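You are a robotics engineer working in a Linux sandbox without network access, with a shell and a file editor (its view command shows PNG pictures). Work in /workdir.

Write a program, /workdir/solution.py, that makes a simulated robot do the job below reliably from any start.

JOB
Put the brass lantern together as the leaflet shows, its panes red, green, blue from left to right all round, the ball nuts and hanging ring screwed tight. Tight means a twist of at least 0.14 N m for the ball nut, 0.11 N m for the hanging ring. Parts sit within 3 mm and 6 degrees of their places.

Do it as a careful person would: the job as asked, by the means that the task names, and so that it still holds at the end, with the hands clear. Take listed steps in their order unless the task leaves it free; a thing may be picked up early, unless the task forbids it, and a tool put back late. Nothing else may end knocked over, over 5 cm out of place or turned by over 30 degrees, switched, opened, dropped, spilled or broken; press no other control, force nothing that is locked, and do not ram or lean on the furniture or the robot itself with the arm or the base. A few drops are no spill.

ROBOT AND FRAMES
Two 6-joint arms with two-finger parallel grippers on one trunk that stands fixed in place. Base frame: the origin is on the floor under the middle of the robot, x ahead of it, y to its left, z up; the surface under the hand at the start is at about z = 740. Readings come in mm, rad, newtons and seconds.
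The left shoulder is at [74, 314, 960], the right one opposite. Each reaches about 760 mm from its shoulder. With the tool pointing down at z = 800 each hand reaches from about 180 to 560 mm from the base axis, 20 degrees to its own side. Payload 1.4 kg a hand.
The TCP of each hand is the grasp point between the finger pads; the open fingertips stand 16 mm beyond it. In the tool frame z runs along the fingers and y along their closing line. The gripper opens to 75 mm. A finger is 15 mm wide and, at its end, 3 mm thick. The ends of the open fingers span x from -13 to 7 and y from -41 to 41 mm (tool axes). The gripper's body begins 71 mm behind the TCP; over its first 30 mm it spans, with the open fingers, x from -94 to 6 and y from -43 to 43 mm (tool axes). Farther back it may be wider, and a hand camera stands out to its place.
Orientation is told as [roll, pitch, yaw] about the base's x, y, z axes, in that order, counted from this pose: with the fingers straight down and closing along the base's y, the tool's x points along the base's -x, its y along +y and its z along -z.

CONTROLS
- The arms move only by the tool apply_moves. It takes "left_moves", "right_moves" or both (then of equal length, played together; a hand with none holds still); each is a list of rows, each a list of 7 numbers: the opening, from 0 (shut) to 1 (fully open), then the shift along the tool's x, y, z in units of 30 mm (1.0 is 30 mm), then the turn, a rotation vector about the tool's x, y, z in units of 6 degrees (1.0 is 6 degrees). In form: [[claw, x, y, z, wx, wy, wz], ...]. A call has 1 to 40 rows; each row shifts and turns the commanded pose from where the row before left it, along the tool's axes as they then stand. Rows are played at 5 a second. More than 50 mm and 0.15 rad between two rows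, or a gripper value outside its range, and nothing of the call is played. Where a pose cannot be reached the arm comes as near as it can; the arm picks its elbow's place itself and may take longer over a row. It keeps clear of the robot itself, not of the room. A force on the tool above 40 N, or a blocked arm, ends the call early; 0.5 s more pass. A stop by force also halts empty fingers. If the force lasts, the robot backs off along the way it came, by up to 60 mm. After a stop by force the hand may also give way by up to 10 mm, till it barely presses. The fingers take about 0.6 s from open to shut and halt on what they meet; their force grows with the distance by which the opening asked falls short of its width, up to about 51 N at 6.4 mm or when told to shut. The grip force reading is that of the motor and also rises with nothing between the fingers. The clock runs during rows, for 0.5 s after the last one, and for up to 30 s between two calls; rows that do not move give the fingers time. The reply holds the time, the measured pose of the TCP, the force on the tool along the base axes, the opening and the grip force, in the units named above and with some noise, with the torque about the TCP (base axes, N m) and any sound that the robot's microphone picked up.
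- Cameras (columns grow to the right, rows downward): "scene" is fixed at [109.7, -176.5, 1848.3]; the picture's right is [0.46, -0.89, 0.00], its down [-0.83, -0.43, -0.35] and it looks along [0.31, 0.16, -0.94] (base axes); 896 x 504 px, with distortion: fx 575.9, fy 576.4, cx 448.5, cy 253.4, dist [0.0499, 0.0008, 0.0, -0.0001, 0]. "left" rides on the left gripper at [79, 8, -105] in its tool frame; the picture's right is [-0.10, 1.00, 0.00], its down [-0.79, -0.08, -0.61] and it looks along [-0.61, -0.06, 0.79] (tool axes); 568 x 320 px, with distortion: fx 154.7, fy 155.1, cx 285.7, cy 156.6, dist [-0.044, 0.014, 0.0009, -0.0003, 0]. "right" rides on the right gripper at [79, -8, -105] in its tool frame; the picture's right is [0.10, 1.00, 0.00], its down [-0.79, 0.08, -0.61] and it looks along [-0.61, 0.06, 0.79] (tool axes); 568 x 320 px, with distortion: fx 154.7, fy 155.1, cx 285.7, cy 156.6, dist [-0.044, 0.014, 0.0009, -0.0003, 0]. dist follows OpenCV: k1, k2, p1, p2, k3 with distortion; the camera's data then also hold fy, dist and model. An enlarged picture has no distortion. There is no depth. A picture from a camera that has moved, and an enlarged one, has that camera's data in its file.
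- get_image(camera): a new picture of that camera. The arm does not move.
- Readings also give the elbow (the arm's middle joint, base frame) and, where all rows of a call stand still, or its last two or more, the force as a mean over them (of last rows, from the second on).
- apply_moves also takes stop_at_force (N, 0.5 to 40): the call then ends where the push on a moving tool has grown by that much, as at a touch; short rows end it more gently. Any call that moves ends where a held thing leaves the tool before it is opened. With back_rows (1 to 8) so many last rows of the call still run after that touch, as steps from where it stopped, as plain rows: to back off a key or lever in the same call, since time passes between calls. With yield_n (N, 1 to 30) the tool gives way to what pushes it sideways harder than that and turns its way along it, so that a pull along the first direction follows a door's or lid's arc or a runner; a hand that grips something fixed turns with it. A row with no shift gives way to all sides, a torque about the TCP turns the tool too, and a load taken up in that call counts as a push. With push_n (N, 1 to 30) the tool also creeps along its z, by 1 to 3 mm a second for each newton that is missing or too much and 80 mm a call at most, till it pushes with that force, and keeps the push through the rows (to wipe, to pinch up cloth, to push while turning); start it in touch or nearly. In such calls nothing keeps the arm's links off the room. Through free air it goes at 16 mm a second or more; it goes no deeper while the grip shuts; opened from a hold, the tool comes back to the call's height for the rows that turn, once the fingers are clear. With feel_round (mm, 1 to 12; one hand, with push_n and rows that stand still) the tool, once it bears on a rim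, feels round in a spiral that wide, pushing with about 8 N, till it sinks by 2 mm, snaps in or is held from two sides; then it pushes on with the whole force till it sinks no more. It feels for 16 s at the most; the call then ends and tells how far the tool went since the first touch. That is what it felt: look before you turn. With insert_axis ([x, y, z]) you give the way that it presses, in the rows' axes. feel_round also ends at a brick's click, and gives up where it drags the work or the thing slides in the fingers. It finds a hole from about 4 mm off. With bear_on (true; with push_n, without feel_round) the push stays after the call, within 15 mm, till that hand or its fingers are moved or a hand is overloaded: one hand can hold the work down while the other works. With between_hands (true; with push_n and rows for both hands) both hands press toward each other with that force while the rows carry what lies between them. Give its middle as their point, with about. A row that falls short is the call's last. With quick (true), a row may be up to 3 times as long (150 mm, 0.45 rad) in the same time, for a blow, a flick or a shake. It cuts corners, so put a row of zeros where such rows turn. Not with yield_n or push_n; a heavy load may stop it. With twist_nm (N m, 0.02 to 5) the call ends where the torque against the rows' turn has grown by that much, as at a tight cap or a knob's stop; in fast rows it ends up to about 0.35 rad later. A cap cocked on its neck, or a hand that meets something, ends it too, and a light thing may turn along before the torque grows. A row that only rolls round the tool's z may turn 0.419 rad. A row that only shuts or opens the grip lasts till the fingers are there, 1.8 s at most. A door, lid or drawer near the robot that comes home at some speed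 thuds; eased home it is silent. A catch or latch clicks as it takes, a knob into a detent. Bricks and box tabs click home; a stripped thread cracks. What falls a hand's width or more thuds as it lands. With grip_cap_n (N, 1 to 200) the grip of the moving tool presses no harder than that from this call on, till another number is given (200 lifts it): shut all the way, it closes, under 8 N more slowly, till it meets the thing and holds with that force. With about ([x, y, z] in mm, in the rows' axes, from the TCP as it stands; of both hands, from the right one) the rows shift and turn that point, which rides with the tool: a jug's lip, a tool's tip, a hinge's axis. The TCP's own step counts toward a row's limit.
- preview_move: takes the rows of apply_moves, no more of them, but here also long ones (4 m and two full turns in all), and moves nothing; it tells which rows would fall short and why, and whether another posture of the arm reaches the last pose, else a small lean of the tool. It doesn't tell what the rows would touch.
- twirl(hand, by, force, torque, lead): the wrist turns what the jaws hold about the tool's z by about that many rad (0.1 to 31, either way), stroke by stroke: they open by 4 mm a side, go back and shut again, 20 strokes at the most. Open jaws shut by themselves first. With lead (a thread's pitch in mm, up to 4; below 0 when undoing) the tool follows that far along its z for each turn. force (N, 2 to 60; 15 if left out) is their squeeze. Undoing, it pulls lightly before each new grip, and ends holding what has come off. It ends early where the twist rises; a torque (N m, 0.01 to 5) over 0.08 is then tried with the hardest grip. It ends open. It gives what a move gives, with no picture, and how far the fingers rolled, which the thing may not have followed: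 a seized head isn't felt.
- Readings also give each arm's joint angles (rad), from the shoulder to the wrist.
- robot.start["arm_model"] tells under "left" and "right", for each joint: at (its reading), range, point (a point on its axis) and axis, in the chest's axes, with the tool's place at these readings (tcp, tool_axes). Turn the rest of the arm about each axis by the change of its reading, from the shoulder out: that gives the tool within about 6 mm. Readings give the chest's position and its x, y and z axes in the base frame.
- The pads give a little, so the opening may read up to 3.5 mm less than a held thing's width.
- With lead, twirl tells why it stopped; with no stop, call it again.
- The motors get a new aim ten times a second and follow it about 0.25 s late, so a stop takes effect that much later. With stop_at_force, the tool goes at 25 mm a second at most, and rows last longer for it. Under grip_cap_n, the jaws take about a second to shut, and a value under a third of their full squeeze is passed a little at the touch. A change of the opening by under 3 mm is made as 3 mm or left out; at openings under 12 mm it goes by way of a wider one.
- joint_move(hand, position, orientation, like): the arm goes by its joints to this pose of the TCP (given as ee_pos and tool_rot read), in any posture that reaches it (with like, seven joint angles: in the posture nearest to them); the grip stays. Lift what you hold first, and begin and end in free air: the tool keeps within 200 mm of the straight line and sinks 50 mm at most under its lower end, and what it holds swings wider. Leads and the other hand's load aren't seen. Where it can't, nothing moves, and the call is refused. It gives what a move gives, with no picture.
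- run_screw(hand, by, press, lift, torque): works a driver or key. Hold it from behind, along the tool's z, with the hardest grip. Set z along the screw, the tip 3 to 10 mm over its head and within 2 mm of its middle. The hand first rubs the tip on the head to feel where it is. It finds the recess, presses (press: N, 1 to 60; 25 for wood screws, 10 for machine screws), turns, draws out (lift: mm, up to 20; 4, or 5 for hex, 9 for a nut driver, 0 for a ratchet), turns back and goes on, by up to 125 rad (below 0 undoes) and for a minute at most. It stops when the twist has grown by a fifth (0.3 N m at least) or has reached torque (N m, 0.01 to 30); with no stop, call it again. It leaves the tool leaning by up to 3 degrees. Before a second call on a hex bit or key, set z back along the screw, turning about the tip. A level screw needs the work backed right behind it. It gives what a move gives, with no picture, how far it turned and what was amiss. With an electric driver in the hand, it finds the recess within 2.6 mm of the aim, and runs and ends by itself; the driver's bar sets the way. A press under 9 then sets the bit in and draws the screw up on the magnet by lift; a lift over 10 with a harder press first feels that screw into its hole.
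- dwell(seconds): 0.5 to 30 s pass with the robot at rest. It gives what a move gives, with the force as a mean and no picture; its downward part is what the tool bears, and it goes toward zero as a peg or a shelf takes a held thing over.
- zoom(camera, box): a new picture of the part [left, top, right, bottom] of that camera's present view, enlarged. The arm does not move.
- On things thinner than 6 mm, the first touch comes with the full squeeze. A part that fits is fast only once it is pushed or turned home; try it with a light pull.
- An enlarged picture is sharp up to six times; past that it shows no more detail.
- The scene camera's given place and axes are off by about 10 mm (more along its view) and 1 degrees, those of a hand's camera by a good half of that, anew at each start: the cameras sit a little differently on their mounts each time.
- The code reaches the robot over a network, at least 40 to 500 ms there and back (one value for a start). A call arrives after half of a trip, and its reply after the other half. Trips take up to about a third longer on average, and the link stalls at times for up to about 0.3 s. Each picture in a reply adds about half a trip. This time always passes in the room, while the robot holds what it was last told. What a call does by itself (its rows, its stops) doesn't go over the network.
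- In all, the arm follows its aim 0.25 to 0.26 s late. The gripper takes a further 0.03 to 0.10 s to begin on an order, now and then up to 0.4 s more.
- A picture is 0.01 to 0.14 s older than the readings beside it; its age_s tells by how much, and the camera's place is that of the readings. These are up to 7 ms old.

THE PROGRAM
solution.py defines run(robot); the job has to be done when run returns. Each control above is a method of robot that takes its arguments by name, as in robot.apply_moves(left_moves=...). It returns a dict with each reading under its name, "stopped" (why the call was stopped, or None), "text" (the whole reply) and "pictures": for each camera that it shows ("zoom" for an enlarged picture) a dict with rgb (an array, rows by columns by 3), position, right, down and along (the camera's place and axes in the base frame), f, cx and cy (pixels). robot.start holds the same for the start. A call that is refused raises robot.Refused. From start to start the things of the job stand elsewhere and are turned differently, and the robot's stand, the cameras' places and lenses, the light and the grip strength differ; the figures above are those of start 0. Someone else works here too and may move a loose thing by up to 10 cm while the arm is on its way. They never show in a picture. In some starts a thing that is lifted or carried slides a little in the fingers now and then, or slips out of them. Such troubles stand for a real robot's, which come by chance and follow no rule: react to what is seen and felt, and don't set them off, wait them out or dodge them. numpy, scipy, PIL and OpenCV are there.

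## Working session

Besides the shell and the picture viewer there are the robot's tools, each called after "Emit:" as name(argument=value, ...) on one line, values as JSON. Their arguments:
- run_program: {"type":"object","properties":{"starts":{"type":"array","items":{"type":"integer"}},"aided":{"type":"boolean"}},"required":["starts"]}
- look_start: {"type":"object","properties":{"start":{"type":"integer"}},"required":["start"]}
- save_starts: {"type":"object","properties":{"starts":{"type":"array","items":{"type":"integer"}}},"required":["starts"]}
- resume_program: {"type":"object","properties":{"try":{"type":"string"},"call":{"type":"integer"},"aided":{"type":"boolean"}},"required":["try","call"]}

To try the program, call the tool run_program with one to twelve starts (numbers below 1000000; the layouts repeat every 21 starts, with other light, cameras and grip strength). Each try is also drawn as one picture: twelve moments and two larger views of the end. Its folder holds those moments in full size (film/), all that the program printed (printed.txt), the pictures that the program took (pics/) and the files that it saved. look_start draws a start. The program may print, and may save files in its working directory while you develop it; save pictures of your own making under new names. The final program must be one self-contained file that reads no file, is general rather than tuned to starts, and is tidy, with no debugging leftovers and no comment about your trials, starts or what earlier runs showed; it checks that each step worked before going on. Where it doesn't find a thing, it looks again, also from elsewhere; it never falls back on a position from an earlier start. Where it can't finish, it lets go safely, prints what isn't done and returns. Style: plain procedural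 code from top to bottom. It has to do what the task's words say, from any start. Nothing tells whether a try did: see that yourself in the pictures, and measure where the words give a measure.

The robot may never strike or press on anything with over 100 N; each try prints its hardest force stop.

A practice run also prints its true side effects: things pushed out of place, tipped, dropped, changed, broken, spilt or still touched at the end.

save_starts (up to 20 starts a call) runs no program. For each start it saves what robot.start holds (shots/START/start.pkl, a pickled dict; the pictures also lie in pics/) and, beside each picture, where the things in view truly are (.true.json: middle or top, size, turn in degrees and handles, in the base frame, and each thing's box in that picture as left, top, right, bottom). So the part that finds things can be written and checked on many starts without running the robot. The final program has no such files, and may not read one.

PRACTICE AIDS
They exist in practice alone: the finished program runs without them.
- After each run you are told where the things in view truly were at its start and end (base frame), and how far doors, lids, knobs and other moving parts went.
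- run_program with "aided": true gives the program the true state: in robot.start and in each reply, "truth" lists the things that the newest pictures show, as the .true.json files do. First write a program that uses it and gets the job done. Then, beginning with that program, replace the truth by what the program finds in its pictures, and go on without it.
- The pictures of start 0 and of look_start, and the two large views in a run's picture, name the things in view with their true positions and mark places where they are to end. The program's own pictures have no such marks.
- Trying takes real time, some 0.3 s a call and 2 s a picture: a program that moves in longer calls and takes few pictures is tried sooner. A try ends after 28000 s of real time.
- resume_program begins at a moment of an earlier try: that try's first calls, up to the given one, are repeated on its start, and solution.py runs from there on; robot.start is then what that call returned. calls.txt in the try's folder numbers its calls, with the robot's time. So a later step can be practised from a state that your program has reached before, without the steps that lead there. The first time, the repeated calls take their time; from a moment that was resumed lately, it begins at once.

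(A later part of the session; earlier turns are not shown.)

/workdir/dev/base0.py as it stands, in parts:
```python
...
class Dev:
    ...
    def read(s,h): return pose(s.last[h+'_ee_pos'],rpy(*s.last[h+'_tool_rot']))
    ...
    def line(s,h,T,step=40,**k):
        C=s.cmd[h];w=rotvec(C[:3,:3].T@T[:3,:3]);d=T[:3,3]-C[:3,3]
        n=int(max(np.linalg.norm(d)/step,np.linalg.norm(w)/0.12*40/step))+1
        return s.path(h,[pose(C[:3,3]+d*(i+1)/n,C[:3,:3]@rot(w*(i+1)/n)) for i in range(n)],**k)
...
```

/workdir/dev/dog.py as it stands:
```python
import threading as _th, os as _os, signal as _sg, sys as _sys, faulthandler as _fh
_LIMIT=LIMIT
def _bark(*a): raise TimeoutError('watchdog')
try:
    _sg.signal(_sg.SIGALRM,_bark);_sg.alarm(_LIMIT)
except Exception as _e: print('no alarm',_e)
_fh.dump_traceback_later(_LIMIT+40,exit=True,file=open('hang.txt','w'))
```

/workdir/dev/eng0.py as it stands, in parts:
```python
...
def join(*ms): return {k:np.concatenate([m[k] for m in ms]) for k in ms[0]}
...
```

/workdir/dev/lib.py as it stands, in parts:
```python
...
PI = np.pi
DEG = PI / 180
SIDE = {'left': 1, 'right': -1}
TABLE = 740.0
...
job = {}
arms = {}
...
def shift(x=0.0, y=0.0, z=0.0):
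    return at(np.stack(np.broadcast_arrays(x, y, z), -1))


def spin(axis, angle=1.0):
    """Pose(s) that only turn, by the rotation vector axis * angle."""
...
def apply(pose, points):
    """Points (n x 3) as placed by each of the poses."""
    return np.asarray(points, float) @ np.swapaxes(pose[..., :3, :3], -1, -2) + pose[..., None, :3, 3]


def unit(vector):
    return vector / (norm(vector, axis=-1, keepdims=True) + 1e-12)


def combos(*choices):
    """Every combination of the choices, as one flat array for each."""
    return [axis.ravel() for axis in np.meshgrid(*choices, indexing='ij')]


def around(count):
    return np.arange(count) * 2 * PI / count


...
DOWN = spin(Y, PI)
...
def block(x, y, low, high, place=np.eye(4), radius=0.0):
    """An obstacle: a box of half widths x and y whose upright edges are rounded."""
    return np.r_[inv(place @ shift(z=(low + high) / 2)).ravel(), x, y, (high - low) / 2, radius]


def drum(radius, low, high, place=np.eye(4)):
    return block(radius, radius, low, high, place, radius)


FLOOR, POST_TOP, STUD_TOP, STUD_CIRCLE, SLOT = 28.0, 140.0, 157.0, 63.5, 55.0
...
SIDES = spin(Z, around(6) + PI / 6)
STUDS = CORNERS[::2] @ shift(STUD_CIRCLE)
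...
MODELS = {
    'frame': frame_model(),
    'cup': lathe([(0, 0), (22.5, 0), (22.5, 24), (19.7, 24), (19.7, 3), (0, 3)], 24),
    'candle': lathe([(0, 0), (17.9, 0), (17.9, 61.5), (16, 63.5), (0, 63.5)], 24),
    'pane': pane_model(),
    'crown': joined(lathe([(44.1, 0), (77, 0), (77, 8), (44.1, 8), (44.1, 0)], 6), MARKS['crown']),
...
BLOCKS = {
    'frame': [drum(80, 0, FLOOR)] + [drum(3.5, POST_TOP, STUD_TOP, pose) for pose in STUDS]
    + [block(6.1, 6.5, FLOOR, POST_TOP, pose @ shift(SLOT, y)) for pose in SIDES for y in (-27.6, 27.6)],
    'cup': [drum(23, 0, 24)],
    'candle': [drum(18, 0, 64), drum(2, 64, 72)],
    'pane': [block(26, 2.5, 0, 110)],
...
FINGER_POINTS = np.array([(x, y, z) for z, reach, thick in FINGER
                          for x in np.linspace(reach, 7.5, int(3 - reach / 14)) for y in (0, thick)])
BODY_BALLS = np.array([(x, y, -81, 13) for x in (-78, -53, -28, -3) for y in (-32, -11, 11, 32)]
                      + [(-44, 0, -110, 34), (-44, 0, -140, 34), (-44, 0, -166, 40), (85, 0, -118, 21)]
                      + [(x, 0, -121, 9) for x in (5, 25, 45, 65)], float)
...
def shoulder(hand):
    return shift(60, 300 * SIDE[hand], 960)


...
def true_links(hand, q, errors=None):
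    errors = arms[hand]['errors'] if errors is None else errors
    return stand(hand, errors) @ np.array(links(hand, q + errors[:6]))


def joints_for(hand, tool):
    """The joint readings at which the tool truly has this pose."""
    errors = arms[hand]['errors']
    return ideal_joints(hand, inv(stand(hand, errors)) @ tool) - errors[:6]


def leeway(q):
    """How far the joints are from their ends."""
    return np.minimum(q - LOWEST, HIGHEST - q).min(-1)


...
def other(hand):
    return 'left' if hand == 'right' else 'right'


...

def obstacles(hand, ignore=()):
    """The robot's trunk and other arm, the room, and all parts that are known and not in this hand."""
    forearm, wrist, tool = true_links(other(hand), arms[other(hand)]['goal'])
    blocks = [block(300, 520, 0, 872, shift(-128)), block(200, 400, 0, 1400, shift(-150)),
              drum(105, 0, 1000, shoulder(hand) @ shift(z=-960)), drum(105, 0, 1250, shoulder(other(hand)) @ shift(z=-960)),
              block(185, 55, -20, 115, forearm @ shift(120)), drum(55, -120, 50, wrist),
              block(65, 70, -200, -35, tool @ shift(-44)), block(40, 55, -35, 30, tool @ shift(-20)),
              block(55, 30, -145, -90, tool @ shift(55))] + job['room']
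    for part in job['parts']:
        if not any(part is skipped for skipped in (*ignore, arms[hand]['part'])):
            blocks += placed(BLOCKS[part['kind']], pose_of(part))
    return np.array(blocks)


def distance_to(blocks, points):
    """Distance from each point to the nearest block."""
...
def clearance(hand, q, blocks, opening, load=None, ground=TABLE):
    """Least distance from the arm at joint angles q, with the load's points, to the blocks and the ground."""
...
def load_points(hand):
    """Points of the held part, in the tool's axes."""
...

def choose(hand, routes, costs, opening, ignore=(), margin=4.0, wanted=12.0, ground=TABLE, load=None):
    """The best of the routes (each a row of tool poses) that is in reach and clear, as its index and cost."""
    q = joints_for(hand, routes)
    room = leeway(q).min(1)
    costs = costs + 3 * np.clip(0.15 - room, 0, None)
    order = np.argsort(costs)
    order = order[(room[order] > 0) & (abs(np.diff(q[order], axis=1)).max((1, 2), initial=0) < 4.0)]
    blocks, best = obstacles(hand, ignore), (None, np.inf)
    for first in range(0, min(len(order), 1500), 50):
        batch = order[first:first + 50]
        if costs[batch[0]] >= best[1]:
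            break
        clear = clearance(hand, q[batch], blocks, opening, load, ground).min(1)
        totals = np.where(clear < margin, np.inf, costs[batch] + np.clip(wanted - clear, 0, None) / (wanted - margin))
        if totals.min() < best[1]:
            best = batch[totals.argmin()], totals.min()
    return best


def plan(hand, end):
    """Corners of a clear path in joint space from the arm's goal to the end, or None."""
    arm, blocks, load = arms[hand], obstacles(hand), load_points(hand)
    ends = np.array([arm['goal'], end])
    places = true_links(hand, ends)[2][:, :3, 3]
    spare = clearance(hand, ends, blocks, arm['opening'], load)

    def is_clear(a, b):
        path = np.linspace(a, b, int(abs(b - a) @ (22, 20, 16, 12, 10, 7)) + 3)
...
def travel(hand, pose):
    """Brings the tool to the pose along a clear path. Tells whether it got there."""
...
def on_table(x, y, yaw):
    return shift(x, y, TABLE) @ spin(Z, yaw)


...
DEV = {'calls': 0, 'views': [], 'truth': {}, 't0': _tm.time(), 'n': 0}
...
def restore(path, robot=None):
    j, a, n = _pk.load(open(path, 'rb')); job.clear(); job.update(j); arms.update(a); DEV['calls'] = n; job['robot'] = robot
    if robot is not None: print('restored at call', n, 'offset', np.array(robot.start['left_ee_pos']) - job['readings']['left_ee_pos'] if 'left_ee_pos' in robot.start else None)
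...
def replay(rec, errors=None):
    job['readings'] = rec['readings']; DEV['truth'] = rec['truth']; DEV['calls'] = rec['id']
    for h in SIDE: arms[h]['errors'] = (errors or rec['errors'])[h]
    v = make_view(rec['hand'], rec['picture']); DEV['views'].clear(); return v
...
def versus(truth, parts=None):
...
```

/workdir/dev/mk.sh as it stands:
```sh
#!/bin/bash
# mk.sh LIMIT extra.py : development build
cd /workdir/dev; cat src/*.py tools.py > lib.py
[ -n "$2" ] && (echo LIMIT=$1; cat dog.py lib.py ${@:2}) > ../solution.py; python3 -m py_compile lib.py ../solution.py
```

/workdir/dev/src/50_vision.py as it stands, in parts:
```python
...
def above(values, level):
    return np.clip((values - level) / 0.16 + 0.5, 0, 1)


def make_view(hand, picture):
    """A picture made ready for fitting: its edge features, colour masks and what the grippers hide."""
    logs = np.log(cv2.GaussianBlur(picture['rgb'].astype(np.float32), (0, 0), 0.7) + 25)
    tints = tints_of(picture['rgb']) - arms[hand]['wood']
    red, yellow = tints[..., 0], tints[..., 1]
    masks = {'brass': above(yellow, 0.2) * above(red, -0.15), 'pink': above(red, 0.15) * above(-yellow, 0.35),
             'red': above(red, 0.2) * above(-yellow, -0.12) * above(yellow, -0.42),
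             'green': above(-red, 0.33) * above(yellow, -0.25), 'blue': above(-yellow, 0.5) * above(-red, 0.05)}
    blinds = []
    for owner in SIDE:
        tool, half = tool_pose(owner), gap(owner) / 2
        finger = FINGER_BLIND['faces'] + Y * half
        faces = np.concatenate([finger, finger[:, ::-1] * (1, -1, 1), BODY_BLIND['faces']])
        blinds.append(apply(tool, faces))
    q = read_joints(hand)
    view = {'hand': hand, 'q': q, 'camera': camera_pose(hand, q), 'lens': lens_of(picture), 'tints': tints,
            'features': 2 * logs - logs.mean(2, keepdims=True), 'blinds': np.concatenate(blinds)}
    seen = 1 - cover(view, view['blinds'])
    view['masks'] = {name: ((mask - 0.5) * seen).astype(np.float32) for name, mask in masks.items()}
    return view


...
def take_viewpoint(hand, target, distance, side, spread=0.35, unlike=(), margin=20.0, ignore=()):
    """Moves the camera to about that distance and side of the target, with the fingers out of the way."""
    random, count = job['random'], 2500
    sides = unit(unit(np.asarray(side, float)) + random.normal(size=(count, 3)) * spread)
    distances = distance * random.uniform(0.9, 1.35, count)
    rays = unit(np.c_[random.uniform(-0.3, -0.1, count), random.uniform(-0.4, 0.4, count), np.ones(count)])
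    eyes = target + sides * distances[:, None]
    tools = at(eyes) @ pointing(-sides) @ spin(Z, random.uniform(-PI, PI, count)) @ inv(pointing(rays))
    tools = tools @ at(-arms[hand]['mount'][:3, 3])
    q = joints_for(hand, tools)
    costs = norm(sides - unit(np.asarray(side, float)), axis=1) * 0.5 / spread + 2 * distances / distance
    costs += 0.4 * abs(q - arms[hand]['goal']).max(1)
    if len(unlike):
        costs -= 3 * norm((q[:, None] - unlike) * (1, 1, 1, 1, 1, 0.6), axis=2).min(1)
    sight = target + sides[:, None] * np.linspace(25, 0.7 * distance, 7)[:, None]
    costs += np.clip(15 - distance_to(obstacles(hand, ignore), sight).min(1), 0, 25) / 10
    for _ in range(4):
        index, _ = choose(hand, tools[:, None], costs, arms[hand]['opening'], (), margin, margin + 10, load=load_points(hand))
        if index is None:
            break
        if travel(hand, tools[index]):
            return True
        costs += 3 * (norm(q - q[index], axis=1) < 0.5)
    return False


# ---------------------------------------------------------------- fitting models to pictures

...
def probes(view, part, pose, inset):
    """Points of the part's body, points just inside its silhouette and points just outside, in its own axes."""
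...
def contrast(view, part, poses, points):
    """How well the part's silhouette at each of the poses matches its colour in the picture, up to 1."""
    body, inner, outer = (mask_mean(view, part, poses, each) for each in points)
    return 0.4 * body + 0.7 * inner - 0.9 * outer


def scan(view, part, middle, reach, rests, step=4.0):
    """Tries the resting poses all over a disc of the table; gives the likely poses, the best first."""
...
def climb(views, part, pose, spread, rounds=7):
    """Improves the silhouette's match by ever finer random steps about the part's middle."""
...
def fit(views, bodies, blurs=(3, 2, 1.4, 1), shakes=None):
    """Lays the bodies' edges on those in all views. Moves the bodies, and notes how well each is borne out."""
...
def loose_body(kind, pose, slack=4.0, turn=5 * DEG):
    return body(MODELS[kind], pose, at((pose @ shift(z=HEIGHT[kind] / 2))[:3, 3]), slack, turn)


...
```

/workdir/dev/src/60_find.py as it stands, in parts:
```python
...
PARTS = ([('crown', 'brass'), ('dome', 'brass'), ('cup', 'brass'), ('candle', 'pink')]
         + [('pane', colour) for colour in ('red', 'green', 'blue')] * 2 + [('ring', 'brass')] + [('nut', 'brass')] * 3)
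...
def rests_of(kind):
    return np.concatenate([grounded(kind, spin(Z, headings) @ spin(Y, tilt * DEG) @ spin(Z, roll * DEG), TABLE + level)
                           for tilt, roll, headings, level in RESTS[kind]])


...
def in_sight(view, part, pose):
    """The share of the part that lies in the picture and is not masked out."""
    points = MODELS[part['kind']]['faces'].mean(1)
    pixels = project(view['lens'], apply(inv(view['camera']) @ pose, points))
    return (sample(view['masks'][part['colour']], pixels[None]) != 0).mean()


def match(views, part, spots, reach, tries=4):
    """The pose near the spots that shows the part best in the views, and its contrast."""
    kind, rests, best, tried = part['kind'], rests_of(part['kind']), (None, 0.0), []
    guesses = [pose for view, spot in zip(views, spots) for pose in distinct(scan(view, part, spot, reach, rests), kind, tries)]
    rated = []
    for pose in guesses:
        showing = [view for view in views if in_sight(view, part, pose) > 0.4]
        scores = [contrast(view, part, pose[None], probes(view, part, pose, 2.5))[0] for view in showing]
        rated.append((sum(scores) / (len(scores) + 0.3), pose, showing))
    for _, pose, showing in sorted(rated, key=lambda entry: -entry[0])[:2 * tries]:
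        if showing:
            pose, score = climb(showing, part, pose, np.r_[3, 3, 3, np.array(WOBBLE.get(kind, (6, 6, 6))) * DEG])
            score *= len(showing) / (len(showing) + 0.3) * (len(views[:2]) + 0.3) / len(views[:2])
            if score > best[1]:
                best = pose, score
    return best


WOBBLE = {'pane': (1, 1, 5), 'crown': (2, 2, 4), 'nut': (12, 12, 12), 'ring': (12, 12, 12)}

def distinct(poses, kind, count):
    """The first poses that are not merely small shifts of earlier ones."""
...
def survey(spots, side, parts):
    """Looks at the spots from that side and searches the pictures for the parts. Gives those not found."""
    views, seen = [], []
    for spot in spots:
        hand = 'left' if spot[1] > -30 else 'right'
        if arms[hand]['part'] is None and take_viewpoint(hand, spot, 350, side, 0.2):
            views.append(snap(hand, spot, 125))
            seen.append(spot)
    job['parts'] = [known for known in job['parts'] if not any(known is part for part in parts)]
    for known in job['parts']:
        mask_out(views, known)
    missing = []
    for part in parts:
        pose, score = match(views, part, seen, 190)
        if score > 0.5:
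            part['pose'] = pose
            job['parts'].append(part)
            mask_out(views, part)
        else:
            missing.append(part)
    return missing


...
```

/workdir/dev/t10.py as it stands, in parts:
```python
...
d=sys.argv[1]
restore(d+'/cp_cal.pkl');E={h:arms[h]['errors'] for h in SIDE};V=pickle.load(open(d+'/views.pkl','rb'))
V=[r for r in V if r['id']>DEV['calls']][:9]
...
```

View /tmp/a.png

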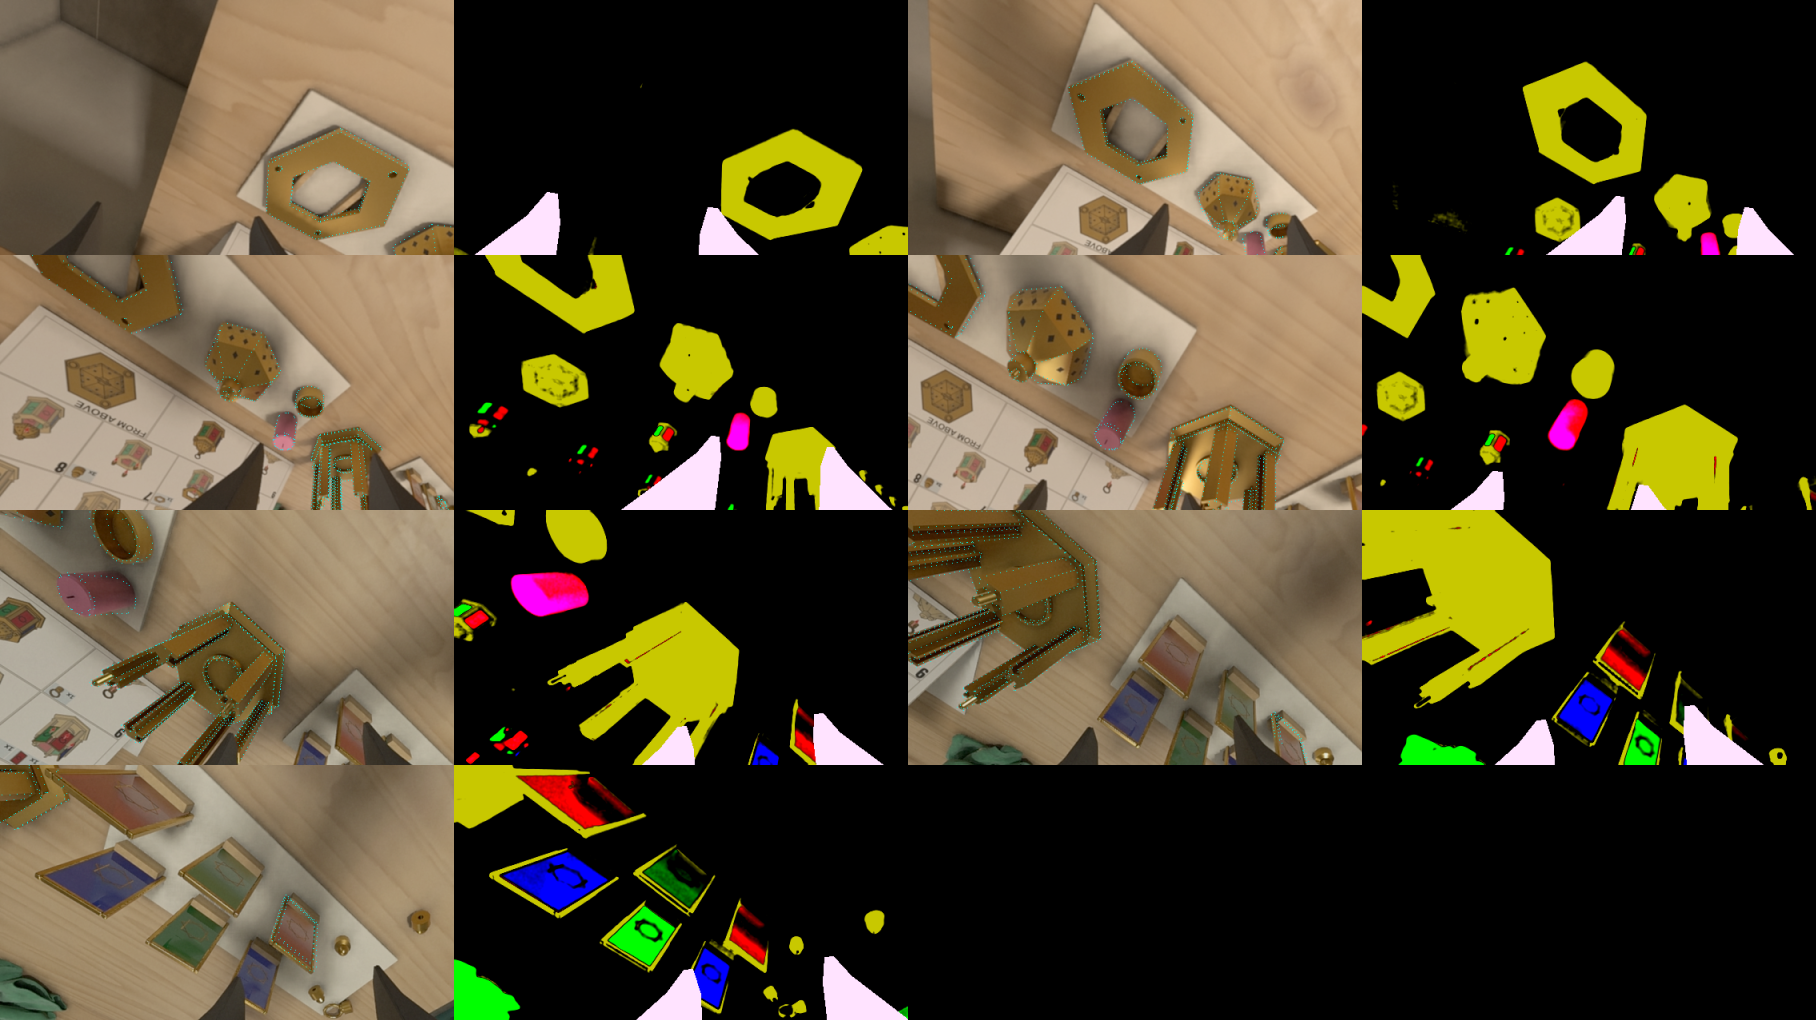

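```bash
cd /workdir/dev/src
python3 - <<'EOF'
s=open('50_vision.py').read()
a=s.index("    masks = {'brass'");b=s.index("    blinds = []")
s=s[:a]+"""    masks = {'brass': above(yellow, 0.2) * above(red, -0.15), 'pink': above(red, 0.12) * above(-yellow, 0.24),
             'red': above(red - 0.3 * yellow, 0.13) * above(-yellow, -0.15) * above(yellow, -0.45),
             'green': above(0.5 * yellow - red, 0.16) * above(yellow, -0.3) * above(-red, 0.1),
             'blue': above(-yellow, 0.42) * above(-red, 0.05)}
"""+s[b:]
open('50_vision.py','w').write(s)
s=open('60_find.py').read()
a=s.index("def match(views");b=s.index("WOBBLE = {")
s=s[:a]+'''def rating(views, part, pose):
    """The part's contrast at this pose, over the views that show it; and those views."""
    shares = [in_sight(view, part, pose) for view in views]
    showing = [view for view, share in zip(views, shares) if share > 0.5]
    total = sum(contrast(view, part, pose[None], probes(view, part, pose, 2.5))[0] for view in showing)
    return total / (sum(share for share in shares if share > 0.5) + 0.3 * (len(views) > 2) + 1e-3), showing


def match(views, part, spots, reach, tries=4):
    """The pose near the spots that shows the part best in the views, and its contrast."""
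    kind, rests = part['kind'], rests_of(part['kind'])
    guesses = [(*rating(views, part, pose), pose) for view, spot in zip(views, spots)
               for pose in distinct(scan(view, part, spot, reach, rests), kind, tries)]
    best = 0.0, None
    for score, showing, pose in sorted(guesses, key=lambda guess: -guess[0])[:2 * tries]:
        if showing and score > best[0] - 0.3:
            pose, _ = climb(showing, part, pose, np.r_[3, 3, 3, np.array(WOBBLE.get(kind, (4, 4, 6))) * DEG])
            best = max(best, (rating(views, part, pose)[0], pose), key=lambda guess: guess[0])
    return best[::-1]


'''+s[b:]
s=s.replace("""        if score > 0.5:
            part['pose'] = pose
""","""        if score > 0.45:
            found = loose_body(part['kind'], pose, 3.0, 3 * DEG)
            showing = rating(views, part, pose)[1]
            fit(showing, [found], shakes=[1.0] * len(showing))
            part.update(pose=found['pose'], score=found['score'])
""")
open('60_find.py','w').write(s)
EOF
cd ..; ./mk.sh; cat > t11.py <<'EOF'
import lib,sys,pickle,time
from lib import *
for d in sys.argv[1:]:
  for ps in (0,2):
    restore(d+'/cp_cal.pkl');E={h:arms[h]['errors'] for h in SIDE};V=pickle.load(open(d+'/views.pkl','rb'))
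    T={(t['name'], tuple(t['centre'])): t for v in V for t in v['truth']}
    V=[r for r in V if r['id']>DEV['calls']][9*ps:9*ps+9]
    if not V:continue
    it=iter(V);lib.take_viewpoint=lambda *a,**k:True;lib.snap=lambda *a:replay(next(it),E);sc=[]
    if ps==0 and d==sys.argv[1]:m0=lib.match
    def m(*a,**k):r=m0(*a,**k);sc.append(round(float(r[1]),2));return r
    lib.match=m;t=time.time()
    miss=survey([np.array([(490,420,560)[ps], y, TABLE + 30]) for y in range(-520, 561, 135)],0,[dict(kind=k,colour=c) for k,c in PARTS])
    print(d,ps,'%.1fs'%(time.time()-t),sc,[round(float(p['score']),2) for p in job['parts'][1:]],'\n  ',versus(list(T.values())))
EOF
python3 t11.py ../runs/009_start0 ../runs/009_start2
```

```text
../runs/009_start0 0 12.8s [0.85, 0.67, 0.74, 0.79, 0.68, 0.88, 0.79, 0.61, 0.49, 0.69, 0.64, 0.85, 0.79, 0.65] [0.69, 0.59, 0.64, 0.61, 0.57, 0.65, 0.66, 0.58, 0.59, 0.64, 0.63, 0.62, 0.63, 0.5] 
   frame yaw -0.4; crown [0, -1, -3] t0/0; dome [1, -2, -3] t1/0; cup [0, -1, -2] t2/0; candle [1, -1, -2] t1/0; paner [-1, 0, -6] t3/0; paneg [1, 0, -4] t0/0; paneb [1, 1, -3] t0/0; paner [0, 0, -7] t3/0; paneg [-1, 0, -5] t2/0; paneb [1, 0, -3] t0/0; ring [1, 2, -5] t92/90; nut [-4, -2, 2] t111/110; nut [0, 2, -3] t3/0; nut [-1, -1, -2] t111/88
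../runs/009_start0 2 13.9s [0.79, 0.68, 0.76, 0.87, 0.74, 0.8, 0.79, 0.71, 0.95, 0.78, 0.66, 0.74, 0.38, 0.38] [0.69, 0.6, 0.65, 0.64, 0.65, 0.62, 0.63, 0.6, 0.57, 0.6, 0.63, 0.48] 
   frame yaw -0.4; crown [0, -1, 0] t0/0; dome [0, -2, 0] t1/0; cup [-1, -1, 0] t2/0; candle [2, 0, -1] t1/0; paner [2, 2, -3] t0/0; paneg [2, 2, -3] t1/0; paneb [2, 2, -1] t1/0; paner [1, 2, -2] t1/0; paneg [2, 2, -2] t1/0; paneb [4, 2, -2] t1/0; ring [0, 3, -1] t93/90; nut [4, 2, -6] t119/88
../runs/009_start2 0 12.7s [0.87, 0.67, 0.8, 0.85, 0.7, 0.88, 0.71, 0.63, 0.79, 0.67, 0.69, 0.84, 0.81, 0.77] [0.71, 0.62, 0.67, 0.6, 0.6, 0.68, 0.67, 0.57, 0.63, 0.64, 0.64, 0.61, 0.65, 0.61] 
   frame yaw -0.7; crown [2, 0, 1] t1/0; dome [2, 0, 0] t1/0; cup [0, 2, 0] t0/0; candle [0, 1, 1] t1/0; paner [0, 1, -3] t2/0; paneg [3, 1, -4] t1/0; paneb [2, 2, -2] t1/0; paner [1, 2, -5] t2/0; paneg [1, 1, -5] t2/0; paneb [2, 0, -4] t1/0; ring [2, 2, -1] t106/104; nut [3, 3, -3] t90/88; nut [0, 5, -2] t91/88; nut [-1, 2, -3] t82/84
../runs/009_start2 2 13.7s [0.78, 0.5, 0.31, 0.84, 0.82, 0.88, 0.68, 0.65, 0.79, 0.75, 0.42, 0.8, 0.73, 0.82] [0.7, 0.59, 0.66, 0.6, 0.65, 0.63, 0.53, 0.58, 0.65, 0.62, 0.6, 0.47] 
   frame yaw -0.7; crown [2, 0, 2] t0/0; dome [2, -1, 0] t1/0; candle [1, 0, 2] t1/0; paner [2, 3, -3] t1/0; paneg [4, 3, -3] t1/0; paneb [3, 3, -1] t2/0; paner [1, 1, -3] t2/0; paneg [2, 3, -4] t2/0; paneb [4, 2, -2] t1/0; nut [-2, 6, 0] t90/88; nut [-40, 34, 9] t104/88; nut [4, 3, 2] t103/88
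```

```bash
cd /workdir/dev; cat > t12.py <<'EOF'
from lib import *
B=np.array(BLOCKS['frame'][1:])
def clr(T,op):
    f=FINGER_POINTS+Y*op/2;P=np.vstack([f,f*(1,-1,1),BODY_BALLS[:,:3]]);r=np.r_[np.zeros(2*len(f)),BODY_BALLS[:,3]]
    return (distance_to(B,apply(T,P))-r).min(-1)
for name,off,op in (('outer',0,49),('wall',21,7),('inner',0,33)):
  for up in (0,3,6,10,15):
    yaw,pitch=combos(around(72),np.linspace(-.9,.9,37))
    T=shift(z=FLOOR+up+20)@spin(Z,yaw)@shift(y=off)@spin(Y,pitch)@DOWN@shift(0,0,-12)
    c=np.min([clr(shift(z=h)@T,op) for h in (0,8,16,25,35,50)],0);k=np.argsort(-c)[:9:3]
    print(name,up,c[k],(yaw[k]/DEG)%120,pitch[k])
EOF
python3 t12.py
```

```text
outer 0 [-1.46 -1.52 -1.52] [ 60.  60. 120.] [-0.15 -0.3  -0.3 ]
outer 3 [-0.04 -0.04 -1.46] [90. 30. 60.] [-0.35 -0.35 -0.15]
outer 6 [ 0.86  0.86 -1.  ] [90. 30. 25.] [-0.35 -0.35 -0.3 ]
outer 10 [ 1.75  1.75 -0.07] [90. 90. 85.] [-0.35 -0.35 -0.35]
outer 15 [1.96 1.96 0.89] [30. 30. 85.] [-0.35 -0.35 -0.35]
wall 0 [-3.4 -3.4 -3.4] [100.  90.  90.] [-0.35  0.9   0.85]
wall 3 [-1.94 -2.93 -3.4 ] [105. 100.  90.] [-0.3  -0.35  0.9 ]
wall 6 [-1.35 -1.5  -1.5 ] [105.  35.  95.] [-0.3  -0.35 -0.35]
wall 10 [1.75 0.45 0.28] [90. 85. 85.] [-0.35 -0.4  -0.3 ]
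wall 15 [2.94 2.77 2.08] [85. 80. 80.] [-0.4  -0.4  -0.45]
inner 0 [2.72 1.54 1.48] [60. 60. 55.] [-0.25 -0.2  -0.25]
inner 3 [3.32 2.72 1.61] [60. 60. 60.] [-0.2  -0.25 -0.15]
inner 6 [3.39 3.38 2.75] [60. 60. 60.] [-0.15 -0.2  -0.25]
inner 10 [4.62 3.39 2.75] [60. 60.  0.] [-0.2  -0.15 -0.25]
inner 15 [4.62 4.07 4.02] [ 60.  60. 115.] [-0.2  -0.05 -0.3 ]
```

```bash
cd /workdir/dev/src
python3 - <<'EOF'
s=open('40_plan.py').read()
a=s.index("def choose(");b=s.index("def plan(")
s=s[:a]+'''def penalties(hand, routes, opening, blocks, margin=3.0, wanted=12.0, ground=TABLE, load=None):
    """What each route (a row of tool poses) costs for being near a joint's end or an obstacle; inf if it can't be."""
    q = joints_for(hand, routes)
    room = leeway(q).min(1)
    costs = np.full(len(routes), np.inf)
    possible = np.flatnonzero((room > 0) & (abs(np.diff(q, axis=1)).max((1, 2), initial=0) < 1.6))
    for first in range(0, len(possible), 100):
        batch = possible[first:first + 100]
        clear = clearance(hand, q[batch], blocks, opening, load, ground).min(1)
        tight = np.clip(wanted - clear, 0, None) / (wanted - margin) + 4 * np.clip(0.15 - room[batch], 0, None)
        costs[batch] = np.where(clear < margin, np.inf, tight)
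    return costs


'''+s[b:]
open('40_plan.py','w').write(s)
s=open('50_vision.py').read()
a=s.index("    for _ in range(4):\n        index, _ = choose");b=s.index("# ---------------------------------------------------------------- fitting")
s=s[:a]+'''    best = np.argsort(costs + 100 * (leeway(q) < 0))[:400]
    tools, q = tools[best], q[best]
    costs = costs[best] + penalties(hand, tools[:, None], arms[hand]['opening'], obstacles(hand), margin, margin + 10,
                                    load=load_points(hand))
    for _ in range(4):
        if costs.min() < np.inf and travel(hand, tools[costs.argmin()]):
            return True
        costs += 3 * (norm(q - q[costs.argmin()], axis=1) < 0.5)
    return False


'''+s[b:]
s=s.replace("rays = unit(np.c_[random.uniform(-0.3, -0.1, count)","rays = unit(np.c_[random.uniform(-0.38, -0.24, count)")
open('50_vision.py','w').write(s)
EOF
cat > 70_grip.py <<'EOF'
# ---------------------------------------------------------------- picking

# For each kind of part: its width between the fingers, and how far they open for it.
WIDTH = {'cup': (45, 62), 'candle': (36, 56), 'pane': (5, 22), 'crown': (28.5, 48), 'dome': (22, 44),
         'nut': (21.5, 38), 'ring': (21.5, 38)}
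# The heights over its seat at which a part is steered on the way in.
STAGES = {'cup': (142, 60, 12), 'candle': (138, 27), 'pane': (116,), 'crown': (35, 21), 'dome': (42, 22),
          'nut': (24, 13), 'ring': (22, 13)}


def grip_poses(point, yaw, pitch, depth):
    """Tool poses that put the fingertips that deep past the point. They close level and lean about that line."""
    return point @ spin(Z, yaw) @ spin(Y, pitch) @ DOWN @ shift(1.5, 0, depth - 16)


def grips_on(kind):
    """The ways to hold an upright part, as tool poses in its axes, and what each costs."""
    if kind == 'pane':
        yaw, pitch = combos([0, PI], np.linspace(-0.7, 0.7, 15))
        return grip_poses(shift(z=101), yaw, pitch, 8), abs(pitch)
    if kind == 'crown':
        side, yaw, pitch = combos(np.arange(6), [-PI / 2, PI / 2], np.linspace(-0.6, 0.6, 7))
        return grip_poses(SIDES[side] @ shift(52.4, 0, 4), yaw, pitch, 6), 1.5 * abs(pitch)
    if kind in ('nut', 'ring'):
        yaw = around(24 if kind == 'nut' else 2)
        return shift(z=19) @ spin(Z, yaw) @ DOWN, 0 * yaw
    height, depth, pitches = {'cup': (20, 4, np.linspace(-0.45, -0.25, 5)), 'candle': (55, 7, np.linspace(-0.8, 0.8, 9)),
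                              'dome': (79, 5, np.linspace(-0.9, 0.9, 10))}[kind]
    yaw, pitch = combos(around(24), pitches)
    return grip_poses(shift(z=height), yaw, pitch, depth), 0.5 * abs(pitch)


def seats_like(kind, seat):
    """All poses in the frame that are as good as this seat."""
    return seat @ spin(Z, around({'pane': 2, 'crown': 3, 'dome': 6}.get(kind, 24)))


def seat_costs(hand, part, seats, grips):
    """The cost of setting the part in at each of the seats (columns) with each of the grips (rows)."""
    kind = part['kind']
    heights = shift(z=np.array([STAGES[kind][0], 25, 3]))
    routes = (job['frame']['pose'] @ seats[:, None] @ heights) @ grips[:, None, None]
    _, first, same = np.unique(routes[:, :, 0].reshape(-1, 16).round(2) + 0.0, axis=0, return_index=True, return_inverse=True)
    tight = (-3, 3) if kind == 'cup' else (0, 6)
    costs = penalties(hand, routes.reshape(-1, 3, 4, 4)[first], WIDTH[kind][0] + 3, obstacles(hand, [part], False), *tight)
    return costs[same.ravel()].reshape(len(grips), len(seats))


def lowest_point(part):
    return apply(part['pose'], MODELS[part['kind']]['faces'].reshape(-1, 3))[:, 2].min()


def pick_costs(hand, part, grips):
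    tools = part['pose'] @ grips
    routes = np.stack([tools @ shift(z=-45), tools @ shift(z=-20), tools, shift(z=35) @ tools], 1)
    ground = lowest_point(part) - (8 if part['kind'] == 'crown' else 2)
    return penalties(hand, routes, WIDTH[part['kind']][1], obstacles(hand, [part], False), 1, 10, ground)


EOF
python3 - <<'EOF'
s=open('40_plan.py').read()
a=s.index("def obstacles(");b=s.index("    for part in job['parts']:\n        if not any")
s=s[:a]+'''def obstacles(hand, ignore=(), other_arm=True):
    """The robot's trunk and other arm, the room, and all parts that are known and not in this hand."""
    blocks = [block(300, 520, 0, 872, shift(-128)), block(200, 400, 0, 1400, shift(-150)),
              drum(105, -900, 40, shoulder(hand)), drum(105, -900, 290, shoulder(other(hand)))] + job['room']
    if other_arm:
        forearm, wrist, tool = true_links(other(hand), arms[other(hand)]['goal'])
        blocks += [block(185, 55, -20, 115, forearm @ shift(120)), drum(55, -120, 50, wrist),
                   block(65, 70, -200, -35, tool @ shift(-44)), block(40, 55, -35, 30, tool @ shift(-20)),
                   block(55, 30, -145, -90, tool @ shift(55))]
'''+s[b:]
open('40_plan.py','w').write(s)
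EOF
cd ..; ./mk.sh; cat > t13.py <<'EOF'
from lib import *
import time
restore('../runs/009_start0/cp_cal.pkl');job['room']=[]
for q4,dx in ((0,0),(-4.5,-10),(4.5,10)):
  for h in SIDE:arms[h]['errors']=np.zeros(18);arms[h]['errors'][3]=q4*DEG;arms[h]['errors'][6]=dx
  for W in ((305,90),(295,125),(285,160),(270,140),(300,190),(270,200)):
    out={};t=time.time()
    for yaw in (0,.35,.7):
      job['frame']['pose']=on_table(*W,yaw)
      for kind,h,ss in (('cup','right',[shift(z=28)]),('candle','right',[shift(z=31)]),('crown','right',[shift(z=140)]),('dome','right',[shift(z=140)]),('pane','left',SIDES@shift(55,0,28)@spin(Z,PI/2)),('nut','left',STUDS@shift(z=148)),('ring','left',[shift(z=226)])):
        g,c=grips_on(kind)
        if kind in('cup','candle'):g=g[:9];c=c[:9]
        for s in ss:
            m=seat_costs(h,dict(kind=kind),seats_like(kind,s),g)
            out.setdefault(kind,[]).append(((m.min(1)+c).min(),np.isfinite(m.min(1)).mean() if kind!='ring' else np.isfinite(m).mean()))
    print(q4,W,' '.join('%s %.1f/%.2f'%(k,max(a for a,b in v),min(b for a,b in v)) for k,v in out.items()),'%.0fs'%(time.time()-t))
EOF
python3 t13.py
```

```text
0 (305, 90) cup 0.8/0.78 candle 0.2/0.33 crown 0.1/0.68 dome 0.2/0.53 pane 1.6/0.07 nut 0.0/1.00 ring 0.5/0.25 0s
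0 (295, 125) cup 0.8/0.78 candle 0.2/0.22 crown 0.3/0.64 dome 0.2/0.38 pane inf/0.00 nut 0.0/1.00 ring 0.5/0.58 0s
0 (285, 160) cup 0.8/0.44 candle 0.5/0.22 crown 0.4/0.46 dome 0.2/0.33 pane inf/0.00 nut inf/0.00 ring 0.5/0.42 0s
0 (270, 140) cup 0.8/0.78 candle 0.2/0.22 crown 0.3/0.61 dome 0.2/0.38 pane inf/0.00 nut inf/0.00 ring 0.5/0.38 0s
0 (300, 190) cup 1.6/0.22 candle 1.0/0.11 crown 0.6/0.18 dome 0.3/0.20 pane inf/0.00 nut inf/0.00 ring 0.5/0.42 0s
0 (270, 200) cup inf/0.00 candle 1.0/0.11 crown 0.6/0.21 dome 0.3/0.20 pane inf/0.00 nut inf/0.00 ring inf/0.00 0s
-4.5 (305, 90) cup 0.8/0.78 candle 0.2/0.22 crown 0.3/0.61 dome 0.2/0.38 pane inf/0.00 nut 0.0/1.00 ring inf/0.00 0s
-4.5 (295, 125) cup 0.8/0.78 candle 0.2/0.22 crown 0.4/0.50 dome 0.2/0.35 pane inf/0.00 nut 0.0/1.00 ring inf/0.00 0s
-4.5 (285, 160) cup 1.1/0.44 candle 0.9/0.22 crown 0.6/0.32 dome 0.2/0.33 pane inf/0.00 nut inf/0.00 ring inf/0.00 0s
-4.5 (270, 140) cup 0.8/0.78 candle 0.2/0.22 crown 0.4/0.46 dome 0.2/0.35 pane inf/0.00 nut inf/0.00 ring inf/0.00 0s
-4.5 (300, 190) cup inf/0.00 candle 1.0/0.11 crown 0.7/0.18 dome 0.3/0.20 pane inf/0.00 nut inf/0.00 ring inf/0.00 0s
-4.5 (270, 200) cup inf/0.00 candle 1.0/0.11 crown 0.6/0.18 dome 0.3/0.20 pane inf/0.00 nut inf/0.00 ring inf/0.00 0s
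4.5 (305, 90) cup 0.8/0.78 candle 0.2/0.44 crown 0.0/0.75 dome 0.1/0.57 pane 0.7/0.27 nut 0.0/1.00 ring 0.2/0.67 0s
4.5 (295, 125) cup 0.8/0.78 candle 0.2/0.22 crown 0.1/0.64 dome 0.2/0.42 pane inf/0.00 nut 0.0/1.00 ring 0.2/0.62 0s
4.5 (285, 160) cup 0.8/0.67 candle 0.2/0.22 crown 0.3/0.50 dome 0.2/0.38 pane inf/0.00 nut inf/0.00 ring 0.1/0.42 0s
4.5 (270, 140) cup 0.8/0.78 candle 0.2/0.22 crown 0.1/0.64 dome 0.2/0.40 pane inf/0.00 nut inf/0.00 ring 0.1/0.42 0s
4.5 (300, 190) cup 1.3/0.22 candle 1.0/0.11 crown 0.6/0.21 dome 0.3/0.20 pane inf/0.00 nut inf/0.00 ring 0.1/0.42 0s
4.5 (270, 200) cup 1.5/0.22 candle 1.0/0.11 crown 0.6/0.21 dome 0.3/0.23 pane inf/0.00 nut inf/0.00 ring 0.9/0.08 0s
```

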